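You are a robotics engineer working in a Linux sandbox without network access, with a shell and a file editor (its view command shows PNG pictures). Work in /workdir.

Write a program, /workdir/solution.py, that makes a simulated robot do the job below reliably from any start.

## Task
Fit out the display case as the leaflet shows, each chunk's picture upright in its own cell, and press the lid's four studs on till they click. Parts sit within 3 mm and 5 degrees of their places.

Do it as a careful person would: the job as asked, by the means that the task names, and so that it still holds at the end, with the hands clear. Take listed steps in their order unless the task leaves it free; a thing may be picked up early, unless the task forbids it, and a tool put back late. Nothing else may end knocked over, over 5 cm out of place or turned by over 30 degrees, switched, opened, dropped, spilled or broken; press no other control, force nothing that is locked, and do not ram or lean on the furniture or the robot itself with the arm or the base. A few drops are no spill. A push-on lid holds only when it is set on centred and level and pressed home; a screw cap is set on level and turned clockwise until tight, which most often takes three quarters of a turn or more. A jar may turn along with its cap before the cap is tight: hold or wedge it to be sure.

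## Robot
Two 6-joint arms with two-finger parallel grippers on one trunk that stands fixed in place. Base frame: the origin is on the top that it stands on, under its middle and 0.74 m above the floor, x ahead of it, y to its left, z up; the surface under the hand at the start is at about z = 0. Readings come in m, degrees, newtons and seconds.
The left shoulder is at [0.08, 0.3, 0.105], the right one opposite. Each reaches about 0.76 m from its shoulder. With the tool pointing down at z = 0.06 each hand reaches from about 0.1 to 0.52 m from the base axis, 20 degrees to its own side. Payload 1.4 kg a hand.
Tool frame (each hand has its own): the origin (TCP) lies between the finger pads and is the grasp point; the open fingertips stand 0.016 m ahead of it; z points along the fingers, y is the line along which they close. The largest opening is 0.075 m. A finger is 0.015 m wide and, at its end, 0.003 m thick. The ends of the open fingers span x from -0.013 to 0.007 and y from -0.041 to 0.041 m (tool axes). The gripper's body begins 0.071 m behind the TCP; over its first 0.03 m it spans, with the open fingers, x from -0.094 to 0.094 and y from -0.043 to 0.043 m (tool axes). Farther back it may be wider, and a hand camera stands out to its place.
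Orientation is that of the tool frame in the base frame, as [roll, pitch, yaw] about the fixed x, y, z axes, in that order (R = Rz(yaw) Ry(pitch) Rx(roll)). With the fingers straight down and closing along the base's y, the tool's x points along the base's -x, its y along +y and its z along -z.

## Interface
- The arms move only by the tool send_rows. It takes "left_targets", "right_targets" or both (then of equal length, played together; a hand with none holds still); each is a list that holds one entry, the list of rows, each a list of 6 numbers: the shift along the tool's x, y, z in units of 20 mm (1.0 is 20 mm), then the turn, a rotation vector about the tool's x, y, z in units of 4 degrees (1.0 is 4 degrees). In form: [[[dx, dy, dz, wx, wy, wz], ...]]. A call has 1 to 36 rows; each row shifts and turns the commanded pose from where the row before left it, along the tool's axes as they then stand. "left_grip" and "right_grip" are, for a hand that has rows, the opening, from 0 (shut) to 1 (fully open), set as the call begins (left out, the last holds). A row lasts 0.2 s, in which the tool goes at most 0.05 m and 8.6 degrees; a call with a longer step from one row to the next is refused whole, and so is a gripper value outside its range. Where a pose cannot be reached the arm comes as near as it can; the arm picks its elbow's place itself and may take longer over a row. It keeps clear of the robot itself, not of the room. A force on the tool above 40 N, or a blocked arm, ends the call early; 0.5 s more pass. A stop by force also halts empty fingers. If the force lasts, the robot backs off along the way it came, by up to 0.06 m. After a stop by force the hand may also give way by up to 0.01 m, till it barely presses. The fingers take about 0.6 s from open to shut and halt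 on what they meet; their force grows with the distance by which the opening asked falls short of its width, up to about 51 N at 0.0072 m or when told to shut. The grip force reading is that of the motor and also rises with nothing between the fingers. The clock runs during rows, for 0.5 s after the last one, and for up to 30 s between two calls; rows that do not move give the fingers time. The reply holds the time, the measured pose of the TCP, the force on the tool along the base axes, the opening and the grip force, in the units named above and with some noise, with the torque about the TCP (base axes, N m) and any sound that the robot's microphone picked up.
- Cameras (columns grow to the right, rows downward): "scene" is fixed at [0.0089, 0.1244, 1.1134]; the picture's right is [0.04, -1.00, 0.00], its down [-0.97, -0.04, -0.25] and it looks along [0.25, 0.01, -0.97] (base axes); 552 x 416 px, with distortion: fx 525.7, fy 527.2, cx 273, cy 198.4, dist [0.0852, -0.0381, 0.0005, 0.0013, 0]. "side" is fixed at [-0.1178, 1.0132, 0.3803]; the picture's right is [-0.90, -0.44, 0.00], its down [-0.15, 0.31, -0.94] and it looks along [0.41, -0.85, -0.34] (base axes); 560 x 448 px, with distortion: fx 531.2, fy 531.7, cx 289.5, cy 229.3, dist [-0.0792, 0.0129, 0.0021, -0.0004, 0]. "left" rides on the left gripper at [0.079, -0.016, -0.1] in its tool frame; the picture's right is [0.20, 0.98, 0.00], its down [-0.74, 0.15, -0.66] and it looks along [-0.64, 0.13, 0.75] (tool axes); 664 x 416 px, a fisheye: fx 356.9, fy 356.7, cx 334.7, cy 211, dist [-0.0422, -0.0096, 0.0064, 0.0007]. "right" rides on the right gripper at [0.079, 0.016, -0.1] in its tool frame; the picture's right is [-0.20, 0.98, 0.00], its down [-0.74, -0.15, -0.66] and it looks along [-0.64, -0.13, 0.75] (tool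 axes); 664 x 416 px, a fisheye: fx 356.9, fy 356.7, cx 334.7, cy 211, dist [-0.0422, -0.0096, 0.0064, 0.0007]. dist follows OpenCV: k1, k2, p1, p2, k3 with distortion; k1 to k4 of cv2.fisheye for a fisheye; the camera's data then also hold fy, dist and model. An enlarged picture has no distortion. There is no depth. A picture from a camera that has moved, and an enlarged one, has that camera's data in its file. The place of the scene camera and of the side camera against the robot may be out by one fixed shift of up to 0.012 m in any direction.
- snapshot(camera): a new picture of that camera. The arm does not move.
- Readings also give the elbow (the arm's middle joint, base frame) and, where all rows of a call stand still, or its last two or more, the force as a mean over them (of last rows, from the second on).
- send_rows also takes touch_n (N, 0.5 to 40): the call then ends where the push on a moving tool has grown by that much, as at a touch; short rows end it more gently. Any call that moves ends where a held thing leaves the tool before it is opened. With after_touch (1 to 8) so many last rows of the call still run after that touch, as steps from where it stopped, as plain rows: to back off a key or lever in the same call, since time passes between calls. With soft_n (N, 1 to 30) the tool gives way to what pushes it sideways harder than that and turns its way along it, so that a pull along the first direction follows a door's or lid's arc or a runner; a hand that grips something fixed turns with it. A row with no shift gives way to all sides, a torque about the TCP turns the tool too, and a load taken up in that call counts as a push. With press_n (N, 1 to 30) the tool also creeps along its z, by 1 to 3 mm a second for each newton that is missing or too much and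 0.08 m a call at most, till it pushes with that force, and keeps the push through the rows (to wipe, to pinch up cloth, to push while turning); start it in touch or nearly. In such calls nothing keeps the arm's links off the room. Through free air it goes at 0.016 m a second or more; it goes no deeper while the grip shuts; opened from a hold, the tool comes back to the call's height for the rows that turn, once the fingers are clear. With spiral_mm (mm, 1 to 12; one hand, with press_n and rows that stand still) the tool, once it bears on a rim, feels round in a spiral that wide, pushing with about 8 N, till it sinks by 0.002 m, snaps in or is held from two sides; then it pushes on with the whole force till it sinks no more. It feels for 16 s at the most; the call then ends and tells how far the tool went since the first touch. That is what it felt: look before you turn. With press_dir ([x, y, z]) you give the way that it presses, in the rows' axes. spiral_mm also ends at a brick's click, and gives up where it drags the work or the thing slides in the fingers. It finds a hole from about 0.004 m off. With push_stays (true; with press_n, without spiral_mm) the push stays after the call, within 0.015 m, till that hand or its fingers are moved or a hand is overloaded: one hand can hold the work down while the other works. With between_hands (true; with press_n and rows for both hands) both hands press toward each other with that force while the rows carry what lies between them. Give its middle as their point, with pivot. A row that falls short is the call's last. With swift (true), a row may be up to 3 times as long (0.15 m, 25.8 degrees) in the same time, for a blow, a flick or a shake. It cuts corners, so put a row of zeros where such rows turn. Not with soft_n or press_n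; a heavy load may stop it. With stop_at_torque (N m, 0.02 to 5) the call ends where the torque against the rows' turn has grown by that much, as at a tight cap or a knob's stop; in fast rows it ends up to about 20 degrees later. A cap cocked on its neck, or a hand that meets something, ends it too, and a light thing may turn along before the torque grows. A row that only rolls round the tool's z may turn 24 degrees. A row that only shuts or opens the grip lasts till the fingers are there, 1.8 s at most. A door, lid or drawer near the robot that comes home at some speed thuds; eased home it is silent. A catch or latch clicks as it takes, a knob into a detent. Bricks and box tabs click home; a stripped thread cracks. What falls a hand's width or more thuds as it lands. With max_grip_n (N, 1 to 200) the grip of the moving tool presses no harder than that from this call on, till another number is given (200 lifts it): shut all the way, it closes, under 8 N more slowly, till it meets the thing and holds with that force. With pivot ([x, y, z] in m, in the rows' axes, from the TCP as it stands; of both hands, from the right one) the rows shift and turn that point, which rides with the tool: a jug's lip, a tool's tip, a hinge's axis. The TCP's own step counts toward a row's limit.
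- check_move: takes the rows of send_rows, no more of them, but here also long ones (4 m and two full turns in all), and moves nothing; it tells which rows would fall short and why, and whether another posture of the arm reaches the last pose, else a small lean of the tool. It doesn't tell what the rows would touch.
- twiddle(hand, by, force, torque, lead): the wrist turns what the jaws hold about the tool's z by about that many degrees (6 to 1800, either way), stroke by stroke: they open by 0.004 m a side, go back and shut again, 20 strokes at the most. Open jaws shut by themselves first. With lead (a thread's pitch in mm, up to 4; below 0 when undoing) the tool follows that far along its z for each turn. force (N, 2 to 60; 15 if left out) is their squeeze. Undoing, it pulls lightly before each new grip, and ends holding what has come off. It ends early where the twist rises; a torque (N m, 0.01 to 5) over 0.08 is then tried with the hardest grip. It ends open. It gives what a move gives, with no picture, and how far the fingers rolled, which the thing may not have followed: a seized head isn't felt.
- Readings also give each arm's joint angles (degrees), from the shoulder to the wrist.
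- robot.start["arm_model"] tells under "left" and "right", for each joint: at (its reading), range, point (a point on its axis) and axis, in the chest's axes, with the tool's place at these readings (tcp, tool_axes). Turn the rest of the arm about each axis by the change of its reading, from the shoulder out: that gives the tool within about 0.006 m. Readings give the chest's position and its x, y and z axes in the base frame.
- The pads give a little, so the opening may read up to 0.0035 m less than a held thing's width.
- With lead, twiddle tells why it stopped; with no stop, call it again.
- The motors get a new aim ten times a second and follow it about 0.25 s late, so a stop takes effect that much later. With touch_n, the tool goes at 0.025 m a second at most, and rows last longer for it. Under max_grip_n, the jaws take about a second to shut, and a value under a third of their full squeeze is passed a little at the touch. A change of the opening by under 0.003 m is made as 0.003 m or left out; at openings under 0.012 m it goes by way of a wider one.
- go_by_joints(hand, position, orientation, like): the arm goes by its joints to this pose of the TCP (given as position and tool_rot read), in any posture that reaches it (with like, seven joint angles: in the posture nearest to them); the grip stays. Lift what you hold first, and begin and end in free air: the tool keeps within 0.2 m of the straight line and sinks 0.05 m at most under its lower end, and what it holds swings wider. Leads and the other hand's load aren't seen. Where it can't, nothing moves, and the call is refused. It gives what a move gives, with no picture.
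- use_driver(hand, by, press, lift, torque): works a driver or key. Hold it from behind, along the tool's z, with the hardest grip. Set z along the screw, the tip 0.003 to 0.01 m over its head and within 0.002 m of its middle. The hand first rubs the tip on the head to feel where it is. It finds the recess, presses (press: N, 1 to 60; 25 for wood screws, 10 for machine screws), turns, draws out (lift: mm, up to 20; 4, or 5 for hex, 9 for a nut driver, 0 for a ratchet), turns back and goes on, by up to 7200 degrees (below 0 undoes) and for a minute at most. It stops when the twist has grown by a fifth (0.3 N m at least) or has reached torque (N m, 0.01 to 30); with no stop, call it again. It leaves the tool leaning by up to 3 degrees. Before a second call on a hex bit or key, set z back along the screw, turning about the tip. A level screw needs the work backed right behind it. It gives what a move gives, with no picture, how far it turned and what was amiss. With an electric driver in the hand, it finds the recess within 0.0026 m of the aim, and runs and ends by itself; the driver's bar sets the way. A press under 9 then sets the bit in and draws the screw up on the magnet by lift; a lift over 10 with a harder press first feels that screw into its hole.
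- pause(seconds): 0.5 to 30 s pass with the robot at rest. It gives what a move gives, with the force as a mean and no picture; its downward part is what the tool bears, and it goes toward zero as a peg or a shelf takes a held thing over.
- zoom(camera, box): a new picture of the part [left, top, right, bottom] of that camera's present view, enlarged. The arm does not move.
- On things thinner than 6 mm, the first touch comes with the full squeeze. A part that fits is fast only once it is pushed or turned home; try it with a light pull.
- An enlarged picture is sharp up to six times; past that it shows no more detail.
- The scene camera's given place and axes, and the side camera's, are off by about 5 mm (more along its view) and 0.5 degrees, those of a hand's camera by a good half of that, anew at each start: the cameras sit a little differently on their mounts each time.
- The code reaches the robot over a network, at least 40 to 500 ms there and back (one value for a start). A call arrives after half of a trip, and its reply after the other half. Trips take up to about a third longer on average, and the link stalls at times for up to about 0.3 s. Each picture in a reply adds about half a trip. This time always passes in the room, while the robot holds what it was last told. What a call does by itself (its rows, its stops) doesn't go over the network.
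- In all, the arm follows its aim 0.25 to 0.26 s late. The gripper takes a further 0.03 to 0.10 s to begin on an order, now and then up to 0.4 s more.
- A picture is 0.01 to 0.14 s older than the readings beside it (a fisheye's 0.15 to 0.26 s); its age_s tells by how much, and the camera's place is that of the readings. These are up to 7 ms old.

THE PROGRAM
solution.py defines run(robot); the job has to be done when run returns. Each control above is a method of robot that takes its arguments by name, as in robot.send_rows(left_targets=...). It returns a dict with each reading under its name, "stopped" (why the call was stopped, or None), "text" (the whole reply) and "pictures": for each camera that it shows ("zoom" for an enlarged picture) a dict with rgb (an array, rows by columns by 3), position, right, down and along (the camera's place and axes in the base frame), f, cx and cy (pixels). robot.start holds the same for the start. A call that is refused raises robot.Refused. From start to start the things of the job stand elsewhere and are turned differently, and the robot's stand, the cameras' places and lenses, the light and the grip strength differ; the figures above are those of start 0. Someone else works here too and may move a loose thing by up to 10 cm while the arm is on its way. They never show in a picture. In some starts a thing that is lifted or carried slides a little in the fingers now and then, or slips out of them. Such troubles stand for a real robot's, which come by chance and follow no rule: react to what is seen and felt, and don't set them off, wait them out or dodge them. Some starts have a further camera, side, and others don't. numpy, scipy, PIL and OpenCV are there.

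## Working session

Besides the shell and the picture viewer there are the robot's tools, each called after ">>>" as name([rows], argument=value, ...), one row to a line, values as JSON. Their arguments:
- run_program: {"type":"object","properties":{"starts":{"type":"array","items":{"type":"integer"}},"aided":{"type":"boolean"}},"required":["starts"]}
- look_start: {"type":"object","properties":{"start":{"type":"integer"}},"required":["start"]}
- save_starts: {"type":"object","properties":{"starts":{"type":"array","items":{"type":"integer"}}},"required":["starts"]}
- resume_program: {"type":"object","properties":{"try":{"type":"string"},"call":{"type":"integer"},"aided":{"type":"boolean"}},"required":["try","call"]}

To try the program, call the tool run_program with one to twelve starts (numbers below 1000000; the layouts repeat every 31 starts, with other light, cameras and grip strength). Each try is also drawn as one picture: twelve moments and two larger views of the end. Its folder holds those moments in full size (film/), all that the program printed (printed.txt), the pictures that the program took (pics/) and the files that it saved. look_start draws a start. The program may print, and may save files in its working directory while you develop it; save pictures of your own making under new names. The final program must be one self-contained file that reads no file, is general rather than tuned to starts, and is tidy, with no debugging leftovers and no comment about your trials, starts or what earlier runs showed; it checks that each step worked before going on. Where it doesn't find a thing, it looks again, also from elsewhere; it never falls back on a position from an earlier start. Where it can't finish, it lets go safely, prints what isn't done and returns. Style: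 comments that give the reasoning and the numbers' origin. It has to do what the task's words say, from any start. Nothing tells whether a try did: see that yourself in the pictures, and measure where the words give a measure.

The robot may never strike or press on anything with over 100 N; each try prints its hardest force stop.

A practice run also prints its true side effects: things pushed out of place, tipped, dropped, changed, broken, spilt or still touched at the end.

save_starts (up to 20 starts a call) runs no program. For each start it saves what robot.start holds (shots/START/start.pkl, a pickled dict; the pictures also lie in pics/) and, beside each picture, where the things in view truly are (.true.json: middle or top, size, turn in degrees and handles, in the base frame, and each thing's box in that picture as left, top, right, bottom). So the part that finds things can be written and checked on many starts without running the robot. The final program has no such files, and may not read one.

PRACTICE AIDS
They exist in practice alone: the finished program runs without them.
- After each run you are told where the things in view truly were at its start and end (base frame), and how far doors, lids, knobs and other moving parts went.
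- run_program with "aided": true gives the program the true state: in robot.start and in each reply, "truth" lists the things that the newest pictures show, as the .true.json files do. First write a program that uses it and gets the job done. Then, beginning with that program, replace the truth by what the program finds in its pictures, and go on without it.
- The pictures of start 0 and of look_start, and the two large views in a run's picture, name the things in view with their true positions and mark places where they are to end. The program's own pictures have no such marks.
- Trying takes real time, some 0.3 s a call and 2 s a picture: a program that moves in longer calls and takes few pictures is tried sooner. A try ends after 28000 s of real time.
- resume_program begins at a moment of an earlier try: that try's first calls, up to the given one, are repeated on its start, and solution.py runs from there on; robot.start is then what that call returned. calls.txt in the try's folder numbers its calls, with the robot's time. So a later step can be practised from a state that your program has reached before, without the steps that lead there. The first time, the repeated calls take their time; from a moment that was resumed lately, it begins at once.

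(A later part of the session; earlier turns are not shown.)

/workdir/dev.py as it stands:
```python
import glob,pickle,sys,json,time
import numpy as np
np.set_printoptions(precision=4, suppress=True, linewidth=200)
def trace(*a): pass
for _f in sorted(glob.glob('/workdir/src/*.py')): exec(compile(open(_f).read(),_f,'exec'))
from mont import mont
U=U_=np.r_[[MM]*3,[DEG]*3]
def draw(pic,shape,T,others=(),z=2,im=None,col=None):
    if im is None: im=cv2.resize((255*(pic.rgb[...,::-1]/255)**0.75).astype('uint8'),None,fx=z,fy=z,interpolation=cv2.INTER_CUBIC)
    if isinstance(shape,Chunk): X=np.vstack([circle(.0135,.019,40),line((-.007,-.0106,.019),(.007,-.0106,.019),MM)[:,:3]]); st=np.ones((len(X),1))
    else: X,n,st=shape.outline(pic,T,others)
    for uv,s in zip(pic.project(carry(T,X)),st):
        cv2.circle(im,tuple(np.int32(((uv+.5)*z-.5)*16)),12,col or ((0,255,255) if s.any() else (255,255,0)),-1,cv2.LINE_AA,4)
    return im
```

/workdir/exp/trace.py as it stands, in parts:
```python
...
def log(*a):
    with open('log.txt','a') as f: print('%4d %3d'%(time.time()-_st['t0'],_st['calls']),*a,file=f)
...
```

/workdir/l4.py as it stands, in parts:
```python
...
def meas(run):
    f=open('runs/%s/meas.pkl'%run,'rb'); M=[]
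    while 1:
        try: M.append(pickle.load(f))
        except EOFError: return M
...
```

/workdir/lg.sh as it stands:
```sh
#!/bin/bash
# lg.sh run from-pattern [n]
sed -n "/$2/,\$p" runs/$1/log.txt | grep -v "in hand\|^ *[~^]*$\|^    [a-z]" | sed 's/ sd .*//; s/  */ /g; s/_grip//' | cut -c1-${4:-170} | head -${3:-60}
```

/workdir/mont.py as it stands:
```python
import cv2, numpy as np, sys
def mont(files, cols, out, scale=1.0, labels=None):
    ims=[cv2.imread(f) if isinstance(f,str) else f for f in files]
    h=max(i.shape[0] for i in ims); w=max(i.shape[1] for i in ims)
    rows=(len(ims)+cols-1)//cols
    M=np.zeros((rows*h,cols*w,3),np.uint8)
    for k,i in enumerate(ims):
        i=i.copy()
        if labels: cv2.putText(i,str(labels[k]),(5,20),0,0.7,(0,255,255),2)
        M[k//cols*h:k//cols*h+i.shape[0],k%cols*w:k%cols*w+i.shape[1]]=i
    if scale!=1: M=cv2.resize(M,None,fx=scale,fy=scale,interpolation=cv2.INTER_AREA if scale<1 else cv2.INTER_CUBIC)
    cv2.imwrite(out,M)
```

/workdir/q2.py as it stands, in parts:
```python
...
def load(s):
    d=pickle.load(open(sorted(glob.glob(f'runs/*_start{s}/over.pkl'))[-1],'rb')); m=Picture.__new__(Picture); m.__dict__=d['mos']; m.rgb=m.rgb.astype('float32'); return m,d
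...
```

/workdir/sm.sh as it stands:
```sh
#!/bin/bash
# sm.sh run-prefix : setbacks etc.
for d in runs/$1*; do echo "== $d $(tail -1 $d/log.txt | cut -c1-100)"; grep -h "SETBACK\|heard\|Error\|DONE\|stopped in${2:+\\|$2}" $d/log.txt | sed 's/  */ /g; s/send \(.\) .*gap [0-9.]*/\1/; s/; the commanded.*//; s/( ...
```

>>> run_program(starts=[93,97,99,103,104,107,108,109,110,111,112,113], aided=true)

```text
start 93: the program ran to its end; ended at 1483 s after 660 calls; force stops 0; side effects: none; picture: runs/052_start93/film.png
truly, at the start (base frame, m): display case middle [0.363, 0.103, 0.024], turned -176.0 degrees; long divider middle [0.249, 0.432, 0.019], turned -110.0 degrees; short divider middle [0.159, 0.465, 0.019], turned -110.0 degrees; short divider middle [0.189, 0.454, 0.019], turned -110.0 degrees; short divider middle [0.219, 0.443, 0.019], turned -110.0 degrees; red painted chunk middle [0.191, 0.226, 0.01], turned -88.0 degrees; yellow painted chunk middle [0.093, 0.0, 0.01], turned 175.0 degrees; blue painted chunk middle [0.348, -0.129, 0.01], turned 149.0 degrees; pink painted chunk middle [0.434, 0.325, 0.01], turned 30.0 degrees; green painted chunk middle [0.15, -0.174, 0.01], turned 97.0 degrees; black painted chunk middle [0.329, -0.037, 0.01], turned 19.0 degrees; orange painted chunk middle [0.321, -0.21, 0.01], turned -28.0 degrees; purple painted chunk middle [0.228, -0.159, 0.01], turned 4.0 degrees; clear lid middle [0.559, -0.132, 0.012], turned -2.0 degrees; press stud middle [0.098, 0.561, 0.008], turned 155.0 degrees; press stud middle [0.407, 0.451, 0.008], turned -112.0 degrees
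truly, at the end (base frame, m): display case middle [0.366, 0.101, 0.024], turned -178.0 degrees; long divider middle [0.366, 0.101, 0.022], turned -178.0 degrees; short divider middle [0.298, 0.098, 0.022], turned 93.0 degrees; short divider middle [0.434, 0.104, 0.022], turned 93.0 degrees; short divider middle [0.366, 0.101, 0.022], turned 93.0 degrees; red painted chunk middle [0.469, 0.074, 0.018], turned -178.0 degrees; yellow painted chunk middle [0.401, 0.072, 0.018], turned -177.0 degrees; blue painted chunk middle [0.332, 0.068, 0.018], turned -177.0 degrees; pink painted chunk middle [0.265, 0.066, 0.018], turned -177.0 degrees; green painted chunk middle [0.466, 0.137, 0.018], turned -177.0 degrees; black painted chunk middle [0.399, 0.133, 0.018], turned -177.0 degrees; orange painted chunk middle [0.33, 0.131, 0.018], turned -177.0 degrees; purple painted chunk middle [0.264, 0.128, 0.018], turned -178.0 degrees; clear lid middle [0.367, 0.102, 0.048], turned 2.0 degrees; press stud middle [0.23, 0.03, 0.048], turned -8.0 degrees; press stud middle [0.224, 0.16, 0.048], turned -169.0 degrees
The display case is fitted out and its studs have clicked.

start 97: the program ran to its end; ended at 1176 s after 590 calls; force stops 0; side effects: none; picture: runs/052_start97/film.png
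truly, at the start (base frame, m): display case middle [0.281, 0.072, 0.024], turned 0.0 degrees; long divider middle [0.338, 0.357, 0.019], turned -90.0 degrees; short divider middle [0.242, 0.357, 0.019], turned -90.0 degrees; short divider middle [0.274, 0.357, 0.019], turned -90.0 degrees; short divider middle [0.306, 0.357, 0.019], turned -90.0 degrees; red painted chunk middle [0.181, -0.285, 0.01], turned 78.0 degrees; yellow painted chunk middle [0.294, -0.105, 0.01], turned -62.0 degrees; blue painted chunk middle [0.178, -0.457, 0.01], turned 153.0 degrees; pink painted chunk middle [0.304, -0.382, 0.01], turned 127.0 degrees; green painted chunk middle [0.352, -0.516, 0.01], turned 100.0 degrees; black painted chunk middle [0.283, -0.169, 0.01], turned -16.0 degrees; orange painted chunk middle [0.277, -0.536, 0.01], turned 30.0 degrees; purple painted chunk middle [0.174, -0.165, 0.01], turned -126.0 degrees; clear lid middle [0.559, -0.336, 0.012], turned 129.0 degrees; press stud middle [0.304, 0.182, 0.008], turned -127.0 degrees; press stud middle [0.446, 0.234, 0.008], turned 18.0 degrees
truly, at the end (base frame, m): display case middle [0.281, 0.072, 0.024], turned 1.0 degrees; long divider middle [0.281, 0.072, 0.022], turned 1.0 degrees; short divider middle [0.349, 0.073, 0.022], turned -89.0 degrees; short divider middle [0.213, 0.07, 0.022], turned -89.0 degrees; short divider middle [0.281, 0.072, 0.022], turned -89.0 degrees; red painted chunk middle [0.179, 0.106, 0.018], turned 1.0 degrees; yellow painted chunk middle [0.246, 0.105, 0.018], turned 1.0 degrees; blue painted chunk middle [0.314, 0.104, 0.018], turned 2.0 degrees; pink painted chunk middle [0.382, 0.105, 0.018], turned 1.0 degrees; green painted chunk middle [0.18, 0.043,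 0.018], turned 0.0 degrees; black painted chunk middle [0.247, 0.042, 0.018], turned 0.0 degrees; orange painted chunk middle [0.315, 0.042, 0.018], turned -1.0 degrees; purple painted chunk middle [0.382, 0.042, 0.018], turned 1.0 degrees; clear lid middle [0.281, 0.072, 0.048], turned -180.0 degrees; press stud middle [0.143, 0.005, 0.048], turned -96.0 degrees; press stud middle [0.419, 0.139, 0.048], turned 8.0 degrees
The display case is fitted out and its studs have clicked.

start 99: the program ran to its end; ended at 1005 s after 516 calls; force stops 0; side effects: none; picture: runs/052_start99/film.png
truly, at the start (base frame, m): display case middle [0.24, 0.172, 0.024], turned -79.0 degrees; long divider middle [0.246, 0.568, 0.019], turned -86.0 degrees; short divider middle [0.151, 0.561, 0.019], turned -86.0 degrees; short divider middle [0.182, 0.563, 0.019], turned -86.0 degrees; short divider middle [0.214, 0.565, 0.019], turned -86.0 degrees; red painted chunk middle [0.383, 0.125, 0.01], turned -144.0 degrees; yellow painted chunk middle [0.279, -0.261, 0.01], turned 84.0 degrees; blue painted chunk middle [0.262, -0.089, 0.01], turned -117.0 degrees; pink painted chunk middle [0.113, -0.167, 0.01], turned 172.0 degrees; green painted chunk middle [0.182, -0.077, 0.01], turned 175.0 degrees; black painted chunk middle [0.276, -0.167, 0.01], turned -37.0 degrees; orange painted chunk middle [0.187, -0.156, 0.01], turned -32.0 degrees; purple painted chunk middle [0.013, 0.087, 0.01], turned -63.0 degrees; clear lid middle [0.477, -0.178, 0.012], turned -58.0 degrees; press stud middle [0.007, 0.364, 0.008], turned -113.0 degrees; press stud middle [0.403, 0.49, 0.008], turned 106.0 degrees
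truly, at the end (base frame, m): display case middle [0.239, 0.172, 0.024], turned -79.0 degrees; long divider middle [0.239, 0.172, 0.022], turned 101.0 degrees; short divider middle [0.252, 0.106, 0.022], turned -169.0 degrees; short divider middle [0.226, 0.239, 0.022], turned -169.0 degrees; short divider middle [0.239, 0.172, 0.022], turned -169.0 degrees; red painted chunk middle [0.25, 0.279, 0.018], turned -79.0 degrees; yellow painted chunk middle [0.264, 0.212, 0.018], turned -79.0 degrees; blue painted chunk middle [0.276, 0.145, 0.018], turned -79.0 degrees; pink painted chunk middle [0.288, 0.079, 0.018], turned -79.0 degrees; green painted chunk middle [0.19, 0.268, 0.018], turned -79.0 degrees; black painted chunk middle [0.203, 0.2, 0.018], turned -80.0 degrees; orange painted chunk middle [0.216, 0.133, 0.018], turned -79.0 degrees; purple painted chunk middle [0.228, 0.067, 0.018], turned -79.0 degrees; clear lid middle [0.239, 0.173, 0.048], turned -79.0 degrees; press stud middle [0.201, 0.024, 0.048], turned 64.0 degrees; press stud middle [0.149, 0.297, 0.048], turned 14.0 degrees
The display case is fitted out and its studs have clicked.

start 103: the program ran to its end; ended at 1251 s after 551 calls; force stops 0; side effects: none; picture: runs/052_start103/film.png
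truly, at the start (base frame, m): display case middle [0.338, 0.161, 0.024], turned -93.0 degrees; long divider middle [0.328, 0.471, 0.019], turned -93.0 degrees; short divider middle [0.232, 0.477, 0.019], turned -93.0 degrees; short divider middle [0.264, 0.475, 0.019], turned -93.0 degrees; short divider middle [0.296, 0.473, 0.019], turned -93.0 degrees; red painted chunk middle [0.473, 0.069, 0.01], turned -49.0 degrees; yellow painted chunk middle [0.184, 0.235, 0.01], turned 14.0 degrees; blue painted chunk middle [0.409, -0.384, 0.01], turned -171.0 degrees; pink painted chunk middle [0.146, 0.007, 0.01], turned 156.0 degrees; green painted chunk middle [0.287, -0.026, 0.01], turned -91.0 degrees; black painted chunk middle [0.457, 0.167, 0.01], turned 95.0 degrees; orange painted chunk middle [0.257, -0.161, 0.01], turned 19.0 degrees; purple painted chunk middle [0.248, -0.293, 0.01], turned 61.0 degrees; clear lid middle [0.546, -0.193, 0.012], turned 45.0 degrees; press stud middle [0.23, 0.283, 0.008], turned 69.0 degrees; press stud middle [0.433, 0.37, 0.008], turned -120.0 degrees
truly, at the end (base frame, m): display case middle [0.338, 0.162, 0.024], turned -92.0 degrees; long divider middle [0.338, 0.162, 0.022], turned -92.0 degrees; short divider middle [0.335, 0.094, 0.022], turned 178.0 degrees; short divider middle [0.341, 0.23, 0.022], turned 178.0 degrees; short divider middle [0.338, 0.162, 0.022], turned 178.0 degrees; red painted chunk middle [0.373, 0.262, 0.018], turned -92.0 degrees; yellow painted chunk middle [0.37, 0.194, 0.018], turned -93.0 degrees; blue painted chunk middle [0.367, 0.127, 0.018], turned -92.0 degrees; pink painted chunk middle [0.365, 0.059, 0.018], turned -92.0 degrees; green painted chunk middle [0.311, 0.264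, 0.018], turned -93.0 degrees; black painted chunk middle [0.308, 0.197, 0.018], turned -92.0 degrees; orange painted chunk middle [0.305, 0.13, 0.018], turned -92.0 degrees; purple painted chunk middle [0.302, 0.06, 0.018], turned -93.0 degrees; clear lid middle [0.338, 0.162, 0.048], turned 88.0 degrees; press stud middle [0.279, 0.303, 0.048], turned -26.0 degrees; press stud middle [0.409, 0.298, 0.048], turned 149.0 degrees
The display case is fitted out and its studs have clicked.

start 104: the program ran to its end; ended at 1079 s after 508 calls; force stops 0; side effects: none; picture: runs/052_start104/film.png
truly, at the start (base frame, m): display case middle [0.231, 0.161, 0.024], turned -94.0 degrees; long divider middle [0.328, 0.48, 0.019], turned -73.0 degrees; short divider middle [0.237, 0.451, 0.019], turned -73.0 degrees; short divider middle [0.267, 0.461, 0.019], turned -73.0 degrees; short divider middle [0.298, 0.47, 0.019], turned -73.0 degrees; red painted chunk middle [0.321, -0.113, 0.01], turned 106.0 degrees; yellow painted chunk middle [0.283, -0.21, 0.01], turned -178.0 degrees; blue painted chunk middle [0.418, -0.315, 0.01], turned 100.0 degrees; pink painted chunk middle [0.368, 0.205, 0.01], turned 147.0 degrees; green painted chunk middle [0.382, -0.025, 0.01], turned 170.0 degrees; black painted chunk middle [0.224, -0.25, 0.01], turned -29.0 degrees; orange painted chunk middle [0.218, -0.148, 0.01], turned -3.0 degrees; purple painted chunk middle [0.293, -0.42, 0.01], turned -152.0 degrees; clear lid middle [0.538, -0.172, 0.012], turned 168.0 degrees; press stud middle [0.404, 0.326, 0.008], turned 115.0 degrees; press stud middle [0.528, 0.539, 0.008], turned 84.0 degrees
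truly, at the end (base frame, m): display case middle [0.231, 0.161, 0.024], turned -94.0 degrees; long divider middle [0.231, 0.161, 0.022], turned -94.0 degrees; short divider middle [0.225, 0.093, 0.022], turned -4.0 degrees; short divider middle [0.236, 0.229, 0.022], turned -4.0 degrees; short divider middle [0.23, 0.161, 0.022], turned -4.0 degrees; red painted chunk middle [0.269, 0.26, 0.018], turned -95.0 degrees; yellow painted chunk middle [0.264, 0.193, 0.018], turned -95.0 degrees; blue painted chunk middle [0.258, 0.124, 0.018], turned -94.0 degrees; pink painted chunk middle [0.256, 0.057, 0.018], turned -95.0 degrees; green painted chunk middle [0.208, 0.266, 0.018], turned -94.0 degrees; black painted chunk middle [0.203, 0.197, 0.018], turned -94.0 degrees; orange painted chunk middle [0.198, 0.129, 0.018], turned -94.0 degrees; purple painted chunk middle [0.191, 0.061, 0.018], turned -95.0 degrees; clear lid middle [0.23, 0.161, 0.048], turned -94.0 degrees; press stud middle [0.285, 0.017, 0.048], turned 81.0 degrees; press stud middle [0.324, 0.274, 0.008], turned -106.0 degrees
Giving up: no hand can press the stud 2.
Not fitted: stud 2, stud 3, stud 4

start 107: the program ran to its end; ended at 1267 s after 520 calls; force stops 0; side effects: none; picture: runs/052_start107/film.png
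truly, at the start (base frame, m): display case middle [0.272, 0.114, 0.024], turned -171.0 degrees; long divider middle [0.344, 0.558, 0.019], turned -100.0 degrees; short divider middle [0.249, 0.575, 0.019], turned -100.0 degrees; short divider middle [0.281, 0.569, 0.019], turned -100.0 degrees; short divider middle [0.312, 0.564, 0.019], turned -100.0 degrees; red painted chunk middle [0.116, -0.187, 0.01], turned 157.0 degrees; yellow painted chunk middle [0.325, -0.289, 0.01], turned -47.0 degrees; blue painted chunk middle [0.288, -0.071, 0.01], turned 102.0 degrees; pink painted chunk middle [0.182, -0.135, 0.01], turned 158.0 degrees; green painted chunk middle [0.153, -0.283, 0.01], turned -39.0 degrees; black painted chunk middle [0.277, -0.126, 0.01], turned -93.0 degrees; orange painted chunk middle [0.204, -0.044, 0.01], turned 148.0 degrees; purple painted chunk middle [0.259, 0.29, 0.01], turned -89.0 degrees; clear lid middle [0.546, -0.145, 0.012], turned 155.0 degrees; press stud middle [0.325, 0.315, 0.008], turned -9.0 degrees; press stud middle [0.425, 0.266, 0.008], turned -1.0 degrees
truly, at the end (base frame, m): display case middle [0.272, 0.114, 0.024], turned -171.0 degrees; long divider middle [0.272, 0.113, 0.022], turned -171.0 degrees; short divider middle [0.205, 0.103, 0.022], turned 99.0 degrees; short divider middle [0.339, 0.123, 0.022], turned 98.0 degrees; short divider middle [0.272, 0.113, 0.022], turned 98.0 degrees; red painted chunk middle [0.377, 0.098, 0.018], turned -172.0 degrees; yellow painted chunk middle [0.31, 0.087, 0.018], turned -172.0 degrees; blue painted chunk middle [0.243, 0.078, 0.018], turned -172.0 degrees; pink painted chunk middle [0.176, 0.068, 0.018], turned -171.0 degrees; green painted chunk middle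 [0.368, 0.159, 0.018], turned -172.0 degrees; black painted chunk middle [0.302, 0.148, 0.018], turned -171.0 degrees; orange painted chunk middle [0.234, 0.139, 0.018], turned -171.0 degrees; purple painted chunk middle [0.167, 0.129, 0.018], turned -171.0 degrees; clear lid middle [0.272, 0.114, 0.048], turned -171.0 degrees; press stud middle [0.125, 0.157, 0.048], turned 60.0 degrees; press stud middle [0.4, 0.199, 0.048], turned -22.0 degrees
The display case is fitted out and its studs have clicked.

start 108: the program ran to its end; ended at 351 s after 126 calls; force stops 0; side effects: none; picture: runs/052_start108/film.png
truly, at the start (base frame, m): display case middle [0.34, 0.2, 0.024], turned -90.0 degrees; long divider middle [0.45, 0.526, 0.019], turned -101.0 degrees; short divider middle [0.356, 0.545, 0.019], turned -101.0 degrees; short divider middle [0.387, 0.539, 0.019], turned -101.0 degrees; short divider middle [0.419, 0.533, 0.019], turned -101.0 degrees; red painted chunk middle [0.315, -0.134, 0.01], turned 93.0 degrees; yellow painted chunk middle [0.334, -0.36, 0.01], turned -108.0 degrees; blue painted chunk middle [0.12, 0.083, 0.01], turned -125.0 degrees; pink painted chunk middle [0.459, 0.124, 0.01], turned 147.0 degrees; green painted chunk middle [0.274, -0.287, 0.01], turned 130.0 degrees; black painted chunk middle [0.099, 0.159, 0.01], turned -60.0 degrees; orange painted chunk middle [0.308, -0.016, 0.01], turned -162.0 degrees; purple painted chunk middle [0.464, 0.222, 0.01], turned 122.0 degrees; clear lid middle [0.529, -0.13, 0.012], turned -29.0 degrees; press stud middle [0.248, 0.653, 0.008], turned 52.0 degrees; press stud middle [0.456, 0.325, 0.008], turned 77.0 degrees
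truly, at the end (base frame, m): display case middle [0.34, 0.2, 0.024], turned -90.0 degrees; long divider middle [0.34, 0.2, 0.022], turned 90.0 degrees; short divider middle [0.339, 0.132, 0.022], turned -180.0 degrees; short divider middle [0.339, 0.268, 0.022], turned -180.0 degrees; short divider middle [0.339, 0.2, 0.022], turned -180.0 degrees; red painted chunk middle [0.242, -0.17, 0.01], turned 92.0 degrees; yellow painted chunk middle [0.334, -0.36, 0.01], turned -108.0 degrees; blue painted chunk middle [0.12, 0.083, 0.01], turned -125.0 degrees; pink painted chunk middle [0.459, 0.124, 0.01], turned 147.0 degrees; green painted chunk middle [0.274, -0.287, 0.01], turned 130.0 degrees; black painted chunk middle [0.099, 0.159, 0.01], turned -60.0 degrees; orange painted chunk middle [0.308, -0.016, 0.01], turned -162.0 degrees; purple painted chunk middle [0.464, 0.222, 0.01], turned 122.0 degrees; clear lid middle [0.529, -0.13, 0.012], turned -29.0 degrees; press stud middle [0.248, 0.653, 0.008], turned 52.0 degrees; press stud middle [0.456, 0.325, 0.008], turned 77.0 degrees
Giving up: no room to fold the right arm.
Not fitted: red chunk, yellow chunk, blue chunk, pink chunk, green chunk, black chunk, orange chunk, purple chunk, lid, stud 1, stud 2, stud 3, stud 4

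start 109: the program ran to its end; ended at 1077 s after 547 calls; force stops 0; side effects: none; picture: runs/052_start109/film.png
truly, at the start (base frame, m): display case middle [0.266, -0.027, 0.024], turned -179.0 degrees; long divider middle [0.376, 0.216, 0.019], turned -91.0 degrees; short divider middle [0.28, 0.217, 0.019], turned -91.0 degrees; short divider middle [0.312, 0.216, 0.019], turned -91.0 degrees; short divider middle [0.344, 0.216, 0.019], turned -91.0 degrees; red painted chunk middle [0.38, -0.613, 0.01], turned -104.0 degrees; yellow painted chunk middle [0.288, -0.147, 0.01], turned 125.0 degrees; blue painted chunk middle [0.17, -0.274, 0.01], turned 176.0 degrees; pink painted chunk middle [0.166, -0.185, 0.01], turned 72.0 degrees; green painted chunk middle [0.368, -0.265, 0.01], turned -38.0 degrees; black painted chunk middle [0.296, -0.262, 0.01], turned 158.0 degrees; orange painted chunk middle [0.355, -0.48, 0.01], turned 33.0 degrees; purple painted chunk middle [0.465, -0.177, 0.01], turned -52.0 degrees; clear lid middle [0.572, -0.546, 0.012], turned 70.0 degrees; press stud middle [0.222, 0.323, 0.008], turned -2.0 degrees; press stud middle [0.429, 0.207, 0.008], turned 154.0 degrees
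truly, at the end (base frame, m): display case middle [0.267, -0.027, 0.024], turned -179.0 degrees; long divider middle [0.267, -0.026, 0.022], turned 1.0 degrees; short divider middle [0.199, -0.027, 0.022], turned -89.0 degrees; short divider middle [0.335, -0.025, 0.022], turned -89.0 degrees; short divider middle [0.266, -0.026, 0.022], turned -89.0 degrees; red painted chunk middle [0.368, -0.057, 0.018], turned -180.0 degrees; yellow painted chunk middle [0.301, -0.057, 0.018], turned -179.0 degrees; blue painted chunk middle [0.232, -0.058, 0.018], turned -179.0 degrees; pink painted chunk middle [0.165, -0.06, 0.018], turned -179.0 degrees; green painted chunk middle [0.367, 0.007, 0.018], turned -180.0 degrees; black painted chunk middle [0.3, 0.005, 0.018], turned -179.0 degrees; orange painted chunk middle [0.232, 0.003, 0.018], turned -180.0 degrees; purple painted chunk middle [0.163, 0.002, 0.018], turned -180.0 degrees; clear lid middle [0.268, -0.026, 0.048], turned -179.0 degrees; press stud middle [0.406, -0.09, 0.048], turned -121.0 degrees; press stud middle [0.128, -0.093, 0.048], turned 146.0 degrees
The display case is fitted out and its studs have clicked.

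start 110: the program ran to its end; ended at 1101 s after 549 calls; force stops 0; side effects: none; picture: runs/052_start110/film.png
truly, at the start (base frame, m): display case middle [0.303, -0.155, 0.024], turned 91.0 degrees; long divider middle [0.318, 0.217, 0.019], turned -97.0 degrees; short divider middle [0.223, 0.228, 0.019], turned -97.0 degrees; short divider middle [0.255, 0.224, 0.019], turned -97.0 degrees; short divider middle [0.286, 0.221, 0.019], turned -97.0 degrees; red painted chunk middle [0.463, -0.284, 0.01], turned 102.0 degrees; yellow painted chunk middle [0.192, -0.359, 0.01], turned -16.0 degrees; blue painted chunk middle [0.129, -0.422, 0.01], turned 82.0 degrees; pink painted chunk middle [0.465, -0.138, 0.01], turned -113.0 degrees; green painted chunk middle [0.327, -0.501, 0.01], turned 129.0 degrees; black painted chunk middle [0.422, -0.529, 0.01], turned -104.0 degrees; orange painted chunk middle [0.393, -0.592, 0.01], turned -33.0 degrees; purple painted chunk middle [0.147, -0.222, 0.01], turned -172.0 degrees; clear lid middle [0.535, -0.403, 0.012], turned 2.0 degrees; press stud middle [0.453, -0.083, 0.008], turned -52.0 degrees; press stud middle [0.56, 0.331, 0.008], turned -92.0 degrees
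truly, at the end (base frame, m): display case middle [0.303, -0.154, 0.024], turned 91.0 degrees; long divider middle [0.303, -0.155, 0.022], turned -89.0 degrees; short divider middle [0.301, -0.086, 0.022], turned 1.0 degrees; short divider middle [0.305, -0.222, 0.022], turned -179.0 degrees; short divider middle [0.303, -0.154, 0.022], turned -179.0 degrees; red painted chunk middle [0.275, -0.257, 0.018], turned 91.0 degrees; yellow painted chunk middle [0.271, -0.189, 0.018], turned 91.0 degrees; blue painted chunk middle [0.271, -0.121, 0.018], turned 92.0 degrees; pink painted chunk middle [0.27, -0.054, 0.018], turned 91.0 degrees; green painted chunk middle [0.337, -0.256, 0.018], turned 91.0 degrees; black painted chunk middle [0.333, -0.186, 0.018], turned 91.0 degrees; orange painted chunk middle [0.333, -0.121, 0.018], turned 92.0 degrees; purple painted chunk middle [0.33, -0.051, 0.018], turned 91.0 degrees; clear lid middle [0.304, -0.154, 0.048], turned 91.0 degrees; press stud middle [0.241, -0.295, 0.048], turned 51.0 degrees; press stud middle [0.235, -0.017, 0.048], turned 179.0 degrees
The display case is fitted out and its studs have clicked.

start 111: the program ran to its end; ended at 1310 s after 560 calls; force stops 0; side effects: none; picture: runs/052_start111/film.png
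truly, at the start (base frame, m): display case middle [0.336, 0.169, 0.024], turned 91.0 degrees; long divider middle [0.483, 0.53, 0.019], turned -98.0 degrees; short divider middle [0.388, 0.544, 0.019], turned -98.0 degrees; short divider middle [0.42, 0.539, 0.019], turned -98.0 degrees; short divider middle [0.451, 0.535, 0.019], turned -98.0 degrees; red painted chunk middle [0.341, -0.033, 0.01], turned 11.0 degrees; yellow painted chunk middle [0.091, 0.099, 0.01], turned -111.0 degrees; blue painted chunk middle [0.183, -0.132, 0.01], turned 156.0 degrees; pink painted chunk middle [0.472, 0.3, 0.01], turned -165.0 degrees; green painted chunk middle [0.158, -0.268, 0.01], turned 157.0 degrees; black painted chunk middle [0.173, 0.081, 0.01], turned 136.0 degrees; orange painted chunk middle [0.127, -0.06, 0.01], turned -119.0 degrees; purple painted chunk middle [0.18, 0.209, 0.01], turned 114.0 degrees; clear lid middle [0.565, -0.148, 0.012], turned -15.0 degrees; press stud middle [0.354, 0.442, 0.008], turned 70.0 degrees; press stud middle [0.32, 0.521, 0.008], turned 106.0 degrees
truly, at the end (base frame, m): display case middle [0.336, 0.167, 0.024], turned 91.0 degrees; long divider middle [0.336, 0.168, 0.022], turned 91.0 degrees; short divider middle [0.334, 0.235, 0.022], turned -179.0 degrees; short divider middle [0.337, 0.1, 0.022], turned -179.0 degrees; short divider middle [0.335, 0.167, 0.022], turned -179.0 degrees; red painted chunk middle [0.306, 0.065, 0.018], turned 91.0 degrees; yellow painted chunk middle [0.304, 0.134, 0.018], turned 91.0 degrees; blue painted chunk middle [0.305, 0.201, 0.018], turned 90.0 degrees; pink painted chunk middle [0.304, 0.268, 0.018], turned 92.0 degrees; green painted chunk middle [0.368, 0.067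, 0.018], turned 91.0 degrees; black painted chunk middle [0.367, 0.135, 0.018], turned 92.0 degrees; orange painted chunk middle [0.365, 0.201, 0.018], turned 91.0 degrees; purple painted chunk middle [0.365, 0.269, 0.018], turned 91.0 degrees; clear lid middle [0.336, 0.168, 0.048], turned 91.0 degrees; press stud middle [0.404, 0.03, 0.048], turned -124.0 degrees; press stud middle [0.398, 0.308, 0.048], turned -88.0 degrees
The display case is fitted out and its studs have clicked.

start 112: the program ran to its end; ended at 1219 s after 529 calls; force stops 1, the hardest at 46 N; side effects: none; picture: runs/052_start112/film.png
truly, at the start (base frame, m): display case middle [0.287, 0.152, 0.024], turned -171.0 degrees; long divider middle [0.399, 0.464, 0.019], turned -84.0 degrees; short divider middle [0.303, 0.453, 0.019], turned -84.0 degrees; short divider middle [0.335, 0.457, 0.019], turned -84.0 degrees; short divider middle [0.367, 0.46, 0.019], turned -84.0 degrees; red painted chunk middle [0.249, -0.258, 0.01], turned -32.0 degrees; yellow painted chunk middle [0.387, -0.187, 0.01], turned -72.0 degrees; blue painted chunk middle [0.132, -0.238, 0.01], turned 20.0 degrees; pink painted chunk middle [0.323, -0.242, 0.01], turned 67.0 degrees; green painted chunk middle [0.265, -0.034, 0.01], turned 143.0 degrees; black painted chunk middle [0.111, -0.078, 0.01], turned 50.0 degrees; orange painted chunk middle [0.092, -0.158, 0.01], turned -141.0 degrees; purple painted chunk middle [0.343, -0.032, 0.01], turned 16.0 degrees; clear lid middle [0.581, -0.206, 0.012], turned 72.0 degrees; press stud middle [0.454, 0.336, 0.008], turned -80.0 degrees; press stud middle [0.45, 0.376, 0.008], turned -70.0 degrees
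truly, at the end (base frame, m): display case middle [0.287, 0.152, 0.024], turned -171.0 degrees; long divider middle [0.286, 0.152, 0.022], turned 9.0 degrees; short divider middle [0.219, 0.142, 0.022], turned 99.0 degrees; short divider middle [0.354, 0.163, 0.022], turned 99.0 degrees; short divider middle [0.287, 0.152, 0.022], turned 99.0 degrees; red painted chunk middle [0.392, 0.136, 0.018], turned -172.0 degrees; yellow painted chunk middle [0.327, 0.126, 0.018], turned -172.0 degrees; blue painted chunk middle [0.258, 0.116, 0.018], turned -172.0 degrees; pink painted chunk middle [0.19, 0.104, 0.018], turned -171.0 degrees; green painted chunk middle [0.382, 0.199, 0.018], turned -171.0 degrees; black painted chunk middle [0.315, 0.187, 0.018], turned -171.0 degrees; orange painted chunk middle [0.248, 0.178, 0.018], turned -171.0 degrees; purple painted chunk middle [0.181, 0.167, 0.018], turned -171.0 degrees; clear lid middle [0.287, 0.153, 0.048], turned -171.0 degrees; press stud middle [0.434, 0.109, 0.048], turned -85.0 degrees; press stud middle [0.159, 0.067, 0.048], turned 74.0 degrees
The display case is fitted out and its studs have clicked.

start 113: the program ran to its end; ended at 1193 s after 542 calls; force stops 0; side effects: none; picture: runs/052_start113/film.png
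truly, at the start (base frame, m): display case middle [0.166, 0.024, 0.024], turned 98.0 degrees; long divider middle [0.402, 0.313, 0.019], turned -99.0 degrees; short divider middle [0.308, 0.329, 0.019], turned -99.0 degrees; short divider middle [0.339, 0.323, 0.019], turned -99.0 degrees; short divider middle [0.371, 0.318, 0.019], turned -99.0 degrees; red painted chunk middle [0.162, -0.358, 0.01], turned -157.0 degrees; yellow painted chunk middle [0.239, -0.29, 0.01], turned -58.0 degrees; blue painted chunk middle [0.318, -0.154, 0.01], turned -105.0 degrees; pink painted chunk middle [0.182, -0.434, 0.01], turned -156.0 degrees; green painted chunk middle [0.406, -0.342, 0.01], turned 18.0 degrees; black painted chunk middle [0.234, -0.199, 0.01], turned -124.0 degrees; orange painted chunk middle [0.309, -0.22, 0.01], turned 63.0 degrees; purple painted chunk middle [0.355, -0.277, 0.01], turned 88.0 degrees; clear lid middle [0.58, -0.367, 0.012], turned -63.0 degrees; press stud middle [0.619, 0.312, 0.008], turned 104.0 degrees; press stud middle [0.343, 0.136, 0.008], turned 108.0 degrees
truly, at the end (base frame, m): display case middle [0.166, 0.023, 0.024], turned 98.0 degrees; long divider middle [0.166, 0.023, 0.022], turned -82.0 degrees; short divider middle [0.157, 0.091, 0.022], turned -172.0 degrees; short divider middle [0.176, -0.044, 0.022], turned -172.0 degrees; short divider middle [0.166, 0.023, 0.022], turned -172.0 degrees; red painted chunk middle [0.148, -0.083, 0.018], turned 98.0 degrees; yellow painted chunk middle [0.139, -0.015, 0.018], turned 98.0 degrees; blue painted chunk middle [0.131, 0.052, 0.018], turned 98.0 degrees; pink painted chunk middle [0.121, 0.12, 0.018], turned 98.0 degrees; green painted chunk middle [0.21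, -0.074, 0.018], turned 98.0 degrees; black painted chunk middle [0.201, -0.006, 0.018], turned 98.0 degrees; orange painted chunk middle [0.192, 0.062, 0.018], turned 97.0 degrees; purple painted chunk middle [0.182, 0.127, 0.018], turned 98.0 degrees; clear lid middle [0.166, 0.024, 0.048], turned 98.0 degrees; press stud middle [0.12, -0.124, 0.048], turned -53.0 degrees; press stud middle [0.249, -0.106, 0.048], turned 116.0 degrees
The display case is fitted out and its studs have clicked.
```

```bash
cd /workdir && grep -h END runs/052*/log.txt | cut -c10-; ./sm.sh 052 | grep -v "heard: snap\|DONE$\|the force on the tool changed" | cut -c1-170 | head -70
```

```text
END re 1.0/0 ye 0.9/-1 bl 0.8/0 pi 0.4/0 gr 1.1/-1 bl 0.2/0 or 1.2/0 pu 1.9/-1
END re 0.6/-1 ye 0.4/-1 bl 1.8/0 pi 1.2/-1 gr 1.4/0 bl 0.6/0 or 0.4/0 pu 2.0/-1
END re 1.5/-1 ye 1.8/-1 bl 0.3/-1 pi 0.6/0 gr 1.6/-1 bl 2.3/0 or 0.5/0 pu 0.7/0
END re 489.3/-178 ye 595.2/-18 bl 264.4/-35 pi 91.8/-123 gr 590.0/-140 bl 223.0/30 or 182.0/-72 pu 198.5/-148
END re 1.7/-1 ye 0.7/0 bl 1.7/0 pi 0.6/0 gr 1.9/-1 bl 0.6/0 or 0.6/-1 pu 1.5/-1
END re 1.3/0 ye 1.7/0 bl 0.6/1 pi 1.5/0 gr 1.3/0 bl 2.2/0 or 1.6/1 pu 2.3/0
END re 0.9/0 ye 2.2/0 bl 0.8/-1 pi 0.9/1 gr 1.6/0 bl 1.6/1 or 1.5/0 pu 0.6/0
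END re 1.5/-1 ye 1.7/-1 bl 0.3/-1 pi 1.8/0 gr 1.0/0 bl 1.2/0 or 0.9/0 pu 0.5/0
END re 1.6/0 ye 1.0/0 bl 0.6/0 pi 0.3/0 gr 0.9/0 bl 0.6/0 or 1.0/-1 pu 1.4/0
END re 0.4/0 ye 0.8/1 bl 1.4/1 pi 0.5/1 gr 1.7/1 bl 0.2/1 or 1.0/1 pu 1.1/0
END re 4.8/0 ye 2.6/0 bl 0.6/1 pi 0.5/0 gr 3.8/-1 bl 1.7/-1 or 0.7/-2 pu 1.7/0
END re 1.0/0 ye 1.3/0 bl 0.5/0 pi 1.5/0 gr 2.0/0 bl 1.1/-1 or 1.0/0 pu 1.0/0
 875 311 SETBACK#1 the orange chunk does not sit in its place @ install place check_seated
 992 369 r stopped in row 6 (right hand): the held thing left the tool
 992 369 SETBACK#2 the right arm was held up @ install place fetch take withdraw move follow
1188 429 l stopped in row 7 (left hand): it sank and bears again, or is held from two sides
1234 440 l stopped in row 7 (left hand): it sank and bears again, or is held from two sides
1335 470 l stopped in row 7 (left hand): it sank and bears again, or is held from two sides
 885 255 SETBACK#1 the black chunk was not where it had been @ install place fetch take sight_part sight expect
1243 426 l stopped in row 9 (left hand): the held thing left the tool
1243 426 SETBACK#2 the left arm was held up @ install place bring travel follow
1262 437 SETBACK#3 the stud 2 was not where it had been @ install place fetch drag_clear sight_part expect
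1309 461 SETBACK#4 the stud 2 was not where it had been @ install place fetch take sight_part sight expect
1314 464 SETBACK#5 the stud 2 was not where it had been @ install place fetch take sight_part expect
1375 493 SETBACK#6 the stud 2 was not where it had been @ install press_home sight_part sight expect
1379 496 SETBACK#7 the stud 2 was not where it had been @ install press_home sight_part expect
1379 496 SETBACK#8 no hand can press the stud 2 @ install press_home
 711 235 SETBACK#1 the green chunk was not where it had been @ install place fetch take sight_part sight expect
 935 328 SETBACK#2 the purple chunk does not sit in its place @ install place check_seated
 484 123 SETBACK#1 the red chunk was not where it had been @ install place fetch take sight_part sight expect
 488 124 SETBACK#2 no room to fold the right arm @ install place fetch may_go make_way park
 540 190 SETBACK#1 the right arm was held up @ install place fetch take move follow
 754 300 SETBACK#1 the right arm was held up @ install place fetch take move follow
 550 167 SETBACK#1 no room to fold the left arm @ install place bring may_go make_way park
 565 184 r stopped in row 4 (right hand): the force on the tool passed its limit at 46 N 
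 565 184 SETBACK#1 the right arm was held up @ install place fetch take close_on move follow
1306 475 l stopped in row 7 (left hand): it sank and bears again, or is held from two sides
 639 138 SETBACK#1 the red chunk was not where it had been @ install place fetch take sight_part sight
1253 399 l stopped in row 7 (left hand): it sank and bears again, or is held from two sides
1397 480 SETBACK#2 the stud 4 was not where it had been @ install place fetch take sight_part sight
1475 507 l stopped in row 7 (left hand): it sank and bears again, or is held from two sides
1041 395 SETBACK#1 the lid could not be lined up @ install place slot_in line_up
1449 572 SETBACK#2 the stud 4 was not found @ install place fetch find_again
1475 587 SETBACK#3 no hand can reach the stud 4 @ install place fetch drag_clear
 704 185 SETBACK#1 the red chunk does not sit in its place @ install place check_seated
1307 457 l stopped in row 7 (left hand): it sank and bears again, or is held from two sides
```

```bash
cd /workdir && ./lg.sh 052_start104 "plan stud 2" 70 210 | sed 's/stopped in row.*changed by.*/RESET/' | tail -48; ./lg.sh 052_start108 "plan red" 30
```

```text
1250 434 fit#282 stud 2 scene 1 share 0.86 n 70 d [-0.18 8.01 -0.69 22.54 -0.01 -0.01]
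1250 434 fit#283 stud 2 scene 1 share 0.42 n 32 d [-0.14 2.71 1.44 -2.92 0.01 -0.01]
1250 434 fit#284 stud 2 scene 1 share 0.29 n 20 d [-0.02 -0.03 9.46 -0.36 -0. -0. ]
1250 434 fit#285 stud 2 scene 1 share 0.79 n 59 d [ -0.77 -4.23 6.66 -22.35 0.05 0.02]
1251 434 fit#286 stud 2 scene 1 share 0.54 n 41 d [-0.11 -5.72 3.78 0.56 0. 0. ]
1251 434 fit#287 stud 2 scene 1 share 0.14 n 11 d [ 2.94 5.93 -0.68 -0.2 1.07 4.57]
1251 434 fit#288 stud 2 scene 1 share 0.22 n 16 d [-0.23 -0.13 -1.47 -4.18 0.93 12.09]
1251 434 fit#289 stud 2 scene 1 share 0.35 n 24 d [-15.87 34.49 5.43 -16.39 -9.89 3.82]
1251 434 fit#290 stud 2 scene 1 share 0.29 n 24 d [ 8.7 -1.38 -15.1 24.77 -11.81 0.78]
1251 434 fit#291 stud 2 scene 1 share 0.16 n 11 d [ 0.11 -0.63 -2.69 26.54 -0.03 0.66]
1251 434 fit#292 stud 2 scene 1 share 0.17 n 9 d [ 0.23 9.86 -6.64 -18.02 -4.83 -2.35]
1251 434 fit#293 stud 2 scene 1 share 0.17 n 12 d [-4.38 -2.5 -7.6 -1.31 -7.48 -0.57]
1251 434 fit#294 stud 2 scene 1 share 0.24 n 16 d [-1.18 0.81 3.67 16.98 14.55 -0.59]
1251 434 fit#295 stud 2 scene 1 share 0.11 n 7 d [ -5.22 9.03 -22.7 8. -11.25 3.22]
1251 434 fit#296 stud 2 scene 1 share 0.11 n 8 d [ 15.92 -34.93 7.96 12.26 6.37 0.4 ]
1251 434 fit#297 stud 2 scene 1 share 0.28 n 22 d [ 5.48 5.51 -1.03 -3.85 1.68 18.86]
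1251 434 fit#298 stud 2 scene 1 share 0.27 n 20 d [-12.12 19.39 -3.61 8.28 -2.24 4.48]
1251 434 fit#299 stud 2 scene 1 share 0.11 n 9 d [ 1.59 5.37 7.67 -18.21 3.38 -3.89]
1251 434 fit#300 stud 2 scene 1 share 0.18 n 14 d [ 6.48 -0.91 3.06 5.96 -6.2 1.66]
1251 434 fit#301 stud 2 scene 1 share 0.30 n 25 d [ -1.23 -7.26 12.83 -14.37 -0.93 4.05]
1251 434 fit#302 stud 2 scene 1 share 0.13 n 9 d [ 0.17 -3.33 -0.43 6.9 13.71 1.72]
1251 434 fit#303 stud 2 scene 1 share 0.09 n 7 d [ 3.69 1.17 -2.36 3.08 8.66 2.63]
1251 434 fit#304 stud 2 scene 1 share 0.22 n 15 d [ 3.21 1.17 -3.32 -4.61 3.36 1.52]
1251 434 fit#305 stud 2 scene 1 share 0.30 n 23 d [ -5.94 7.89 -18.06 -25.02 -6.33 1.03]
1251 434 fit#306 stud 2 scene 1 share 0.30 n 22 d [ -7.03 26.36 -6.2 10.71 -12.29 -0.23]
1252 434 FOUND stud 2 ['on_side'] [371.2 456.12 8. ] z [-0.37 0.93 0. ] x [-0. 0. -1.] TRUE [([0.359, 0.459, 0.009], 151.0, 131)]
1255 435 send l 21 {'left': 0.43} [365. 455.1 106. ] F [-1.7, -1.43, -0.77] gap 0.032 
1256 436 fit#307 stud 2 left 1 share 0.40 n 24 d [-1.05 -3.32 4.79 -4.93 -0.43 -0.52]
1256 436 fit#308 stud 2 left 1 share 0.47 n 28 d [ 4.4 -4.55 7.18 -12.88 -0.39 0.39]
1257 436 fit#309 stud 2 left 1 share 0.00 n 0 d [0. 0. 0. 0. 0. 0.]
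1257 436 fit#310 stud 2 left 1 share 0.44 n 28 d [ 0.59 -0.21 0.23 -0.02 -0.01 -0.38]
1257 436 fit#311 stud 2 left 1 share 0.43 n 28 d [ 0.48 -0.12 0.11 -0.03 0.02 2.11]
1257 436 fit#312 stud 2 left 1 share 0.45 n 29 d [-1.18 -1.41 -0.18 0.02 0. 2.71]
1257 436 fit#313 stud 2 left 1 share 0.52 n 37 d [ 0. -0.43 -0.34 -4.71 -0.02 0. ]
1257 436 fit#314 stud 2 left 1 share 0.60 n 42 d [ -0.79 -1.44 -0.3 -11.03 -0.09 -0.04]
1257 436 fit#315 stud 2 left 1 share 0.62 n 44 d [ 0.06 -0.1 -0.22 -0.23 0.01 0.01]
1257 436 fit#316 stud 2 left 1 share 0.36 n 26 d [ 0.39 1.66 2.86 8.7 -0.03 0.06]
1257 436 fit#317 stud 2 left 1 share 0.36 n 26 d [ 0.37 -3.44 0.88 -16.12 -0.06 0.04]
1257 436 fit#318 stud 2 left 1 share 0.49 n 33 d [-0.13 0.18 2.66 8.35 0.03 0.01]
1257 436 fit#319 stud 2 left 1 share 0.46 n 33 d [ 0.37 -1.75 0.92 0.4 -0.02 -0.05]
1257 436 fit#320 stud 2 left 1 share 0.52 n 37 d [ -0.18 -2.02 -0.78 -15.54 -0.01 0.03]
1257 436 fit#321 stud 2 left 1 share 0.36 n 24 d [ 2.17 1.36 -0.66 -0.39 -0.02 -4.78]
1257 436 fit#322 stud 2 left 1 share 0.44 n 31 d [ -4.47 -0.88 -0.69 -13.23 -12.54 6.72]
1257 436 fit#323 stud 2 left 1 share 0.26 n 19 d [-2.79 -0.36 6.01 -9.04 13.52 -0.25]
1258 436 fit#324 stud 2 left 1 share 0.39 n 28 d [ 1.06 3.2 3.4 29.35 15.75 1.38]
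1258 436 fit#325 stud 2 left 1 share 0.33 n 23 d [ -3.41 -6.29 3.22 -12.99 -5.66 1.07]
1258 436 fit#326 stud 2 left 1 share 0.47 n 33 d [-4.83 -1.99 -1.07 20.49 6.98 -0.58]
1258 436 fit#327 stud 2 left 1 share 0.42 n 30 d [-0.31 -1.19 -2.24 3.42 3.73 -0.34]
 473 119 plan red chunk at [ 0.32 -0.14 0. ] taking 0.88 direct 2.34 left tilt 20 None
 475 120 send l 16 {'left': 0.69} [313.7 -91.9 99.6] F [-2.14, 2.5, -0.69] gap 0.0518 
 476 121 fit#91 red chunk left 1 share 0.90 n 2285 d [-0.07 -2. 1.09 -0.12 0.19 0.01]
 478 122 send l 8 {} [ 318.9 -116. 43. ] F [-0.6, 1.05, 0.1] gap 0.0518 
 479 123 fit#92 red chunk left 1 share 0.00 n 2285 d [ 6.13 1.49 -5.3 0.65 -1.02 1.82]
 479 123 fit#93 red chunk left 1 share 0.02 n 1142 d [-32.3 45.43 3.31 0.53 0.98 25.41]
 484 123 fit#94 red chunk left 1 share 0.86 n 2285 d [ 3.32 -1.32 2.14 0.28 0.28 -3.77]
 484 123 SETBACK#1 the red chunk was not where it had been @ install place fetch take sight_part sight expect
 488 124 send l 9 {} [ 318.2 -107.1 98.5] F [0.92, -1.88, 0.17] gap 0.0518 
 488 124 plan red chunk at [ 0.24 -0.18 0. ] taking 0.83 direct 2.29 left tilt 20 None
 488 124 SETBACK#2 no room to fold the right arm @ install place fetch may_go make_way park
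 488 124 plan red chunk at [ 0.24 -0.18 0. ] taking 0.83 direct 2.29 left tilt 20 None
 489 124 SETBACK#3 no room to fold the right arm @ install place fetch may_go make_way park
 489 124 plan red chunk at [ 0.24 -0.18 0. ] taking 0.83 direct 2.29 left tilt 20 None
 489 124 SETBACK#4 no room to fold the right arm @ install place fetch may_go make_way park
 489 124 plan red chunk at [ 0.24 -0.18 0. ] taking 0.83 direct 2.29 left tilt 20 None
 490 124 SETBACK#5 no room to fold the right arm @ install place fetch may_go make_way park
 490 124 plan red chunk at [ 0.24 -0.18 0. ] taking 0.83 direct 2.29 left tilt 20 None
 490 124 SETBACK#6 no room to fold the right arm @ install place fetch may_go make_way park
 490 124 plan red chunk at [ 0.24 -0.18 0. ] taking 0.83 direct 2.29 left tilt 20 None
 490 124 SETBACK#7 no room to fold the right arm @ install place fetch may_go make_way park
 491 124 plan red chunk at [ 0.24 -0.18 0. ] taking 0.83 direct 2.29 left tilt 20 None
 491 124 SETBACK#8 no room to fold the right arm @ install place fetch may_go make_way park
 491 124 plan red chunk at [ 0.24 -0.18 0. ] taking 0.83 direct 2.29 left tilt 20 None
 491 124 SETBACK#9 no room to fold the right arm @ install place fetch may_go make_way park
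 492 124 plan red chunk at [ 0.24 -0.18 0. ] taking 0.83 direct 2.29 left tilt 20 None
 492 124 SETBACK#10 no room to fold the right arm @ install place fetch may_go make_way park
 492 124 plan red chunk at [ 0.24 -0.18 0. ] taking 0.83 direct 2.29 left tilt 20 None
 492 124 SETBACK#11 no room to fold the right arm @ install place fetch may_go make_way park
 492 124 plan red chunk at [ 0.24 -0.18 0. ] taking 0.83 direct 2.29 left tilt 20 None
```

```bash
cd /workdir && export OMP_NUM_THREADS=1 PYTHONPATH=.:$PYTHONPATH && cat > sm.sh <<'EOF'
#!/bin/bash
# sm.sh run-prefix : setbacks etc.
for d in runs/$1*; do echo "== $(basename $d) $(grep -h ' END ' $d/log.txt | sed 's/.*END//; s/ [a-z][a-z] / /g')"; grep -h "SETBACK\|heard: [^s]\|Error\|passed its limit\|left the tool${2:+\\|$2}" $d/log.txt | sed 's/  */ /g; s/send \(.\) .*gap [0-9.]*/\1/; s/; the commanded.*//; s/(the readings.*//; s/install //; s/stopped in row.*hand)://' | cut -c1-130 | awk '{k=$0; sub(/^ *[0-9]+ [0-9]+ (SETBACK#[0-9]+)?/,"",k); if(k!=p)print; p=k}' | head -${3:-12}; done
EOF
cat > lg.sh <<'EOF'
#!/bin/bash
# lg.sh run from-pattern [n] [width]  (F=1 shows fits)
sed -n "/$2/,\$p" runs/$1/log.txt | grep -v "in hand\|^ *[~^]*$\|^    [a-z]\|${F:+XXXX}fit#" | sed 's/ sd .*//; s/  */ /g; s/_grip//; s/stopped in row \([0-9]*\) ([a-z]* hand): the force on the tool changed.*/RESET\1/' | cut -c1-${4:-150} | head -${3:-60}
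EOF
cat > ch.py <<'EOF'
# ch.py run from_n : true chunk offsets / case pose over time (prints on change)
import pickle,sys
from dev import *
f=open('runs/%s/meas.pkl'%sys.argv[1],'rb'); M=[]
while 1:
    try: M.append(pickle.load(f))
    except EOFError: break
last={}; go=False
for m in M:
    go|=m['name']=='lid'
    s=[]
    for t in m['truth'] or []:
        k=t['name'][:4]
        if 'chunk' in t['name'] or k=='disp':
            v=np.r_[np.array(t['centre'][:2])*1000,t['yaw']].round().astype(int)
            if k not in last or (v!=last[k]).any(): s.append('%s%s'%(k,(v-last.get(k,0)).tolist())); last[k]=v
    if s and go: print(m['n'],m['name'],*s)
EOF
python ch.py 052_start97; grep -n "plan lid\|plan stud\|SETBACK" -A3 runs/052_start97/log.txt | grep "plan\|SETB\|fit#" | cut -c1-70 | tail -22
```

```text
289 case disp[0, 0, 1] red [-1, 1, 1] yell[-1, 1, 1] blue[-1, 0, 1] pink[0, 0, 1] gree[-1, 2, 0] blac[-1, 0, -1] oran[0, 1, 1] purp[-1, 0, 0]
309 case disp[0, -1, 0] oran[-1, -1, -1]
315 stud 2 gree[0, -1, 0] purp[0, -1, 0]
333 case red [0, -1, 0] pink[-1, 0, 0]
367 case pink[0, -1, 0]
319: 704 185 SETBACK#1 the red chunk does not sit in its place @ insta
320- 704 185 plan red chunk at [0.18 0.11 0.01] taking 0.50 direct 0.7
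322- 706 187   fit#121 case left 1 share 0.89 n 1054 d [ 0.52  1.09 -0
741:1151 405 plan lid at [ 0.57 -0.33 -0.  ] taking 0.92 direct 1.34 r
744-1156 408   fit#277 lid right 1 share 1.00 n 270 d [ 1.65 -1.98 -4.
791:1221 432 plan stud 1 at [ 0.45  0.24 -0.  ] taking 0.00 direct 0.0
794-1227 435   fit#294 stud 1 left 1 share 0.91 n 60 d [ 2.9  -1.53 -0
850:1346 473 plan stud 2 at [ 0.38 -0.06 -0.  ] taking 0.39 direct 0.4
901:1411 505 plan stud 3 at [ 0.31  0.19 -0.  ] taking 0.00 direct 0.0
903-1414 507   fit#335 stud 3 left 1 share 0.95 n 63 d [ 1.37 -0.74 -1
944:1465 532 plan stud 4 at [ 0.41  0.19 -0.  ] taking 0.21 direct 0.4
946-1467 534   fit#352 stud 4 left 1 share 0.94 n 62 d [ 0.09 -1.07 -2
```

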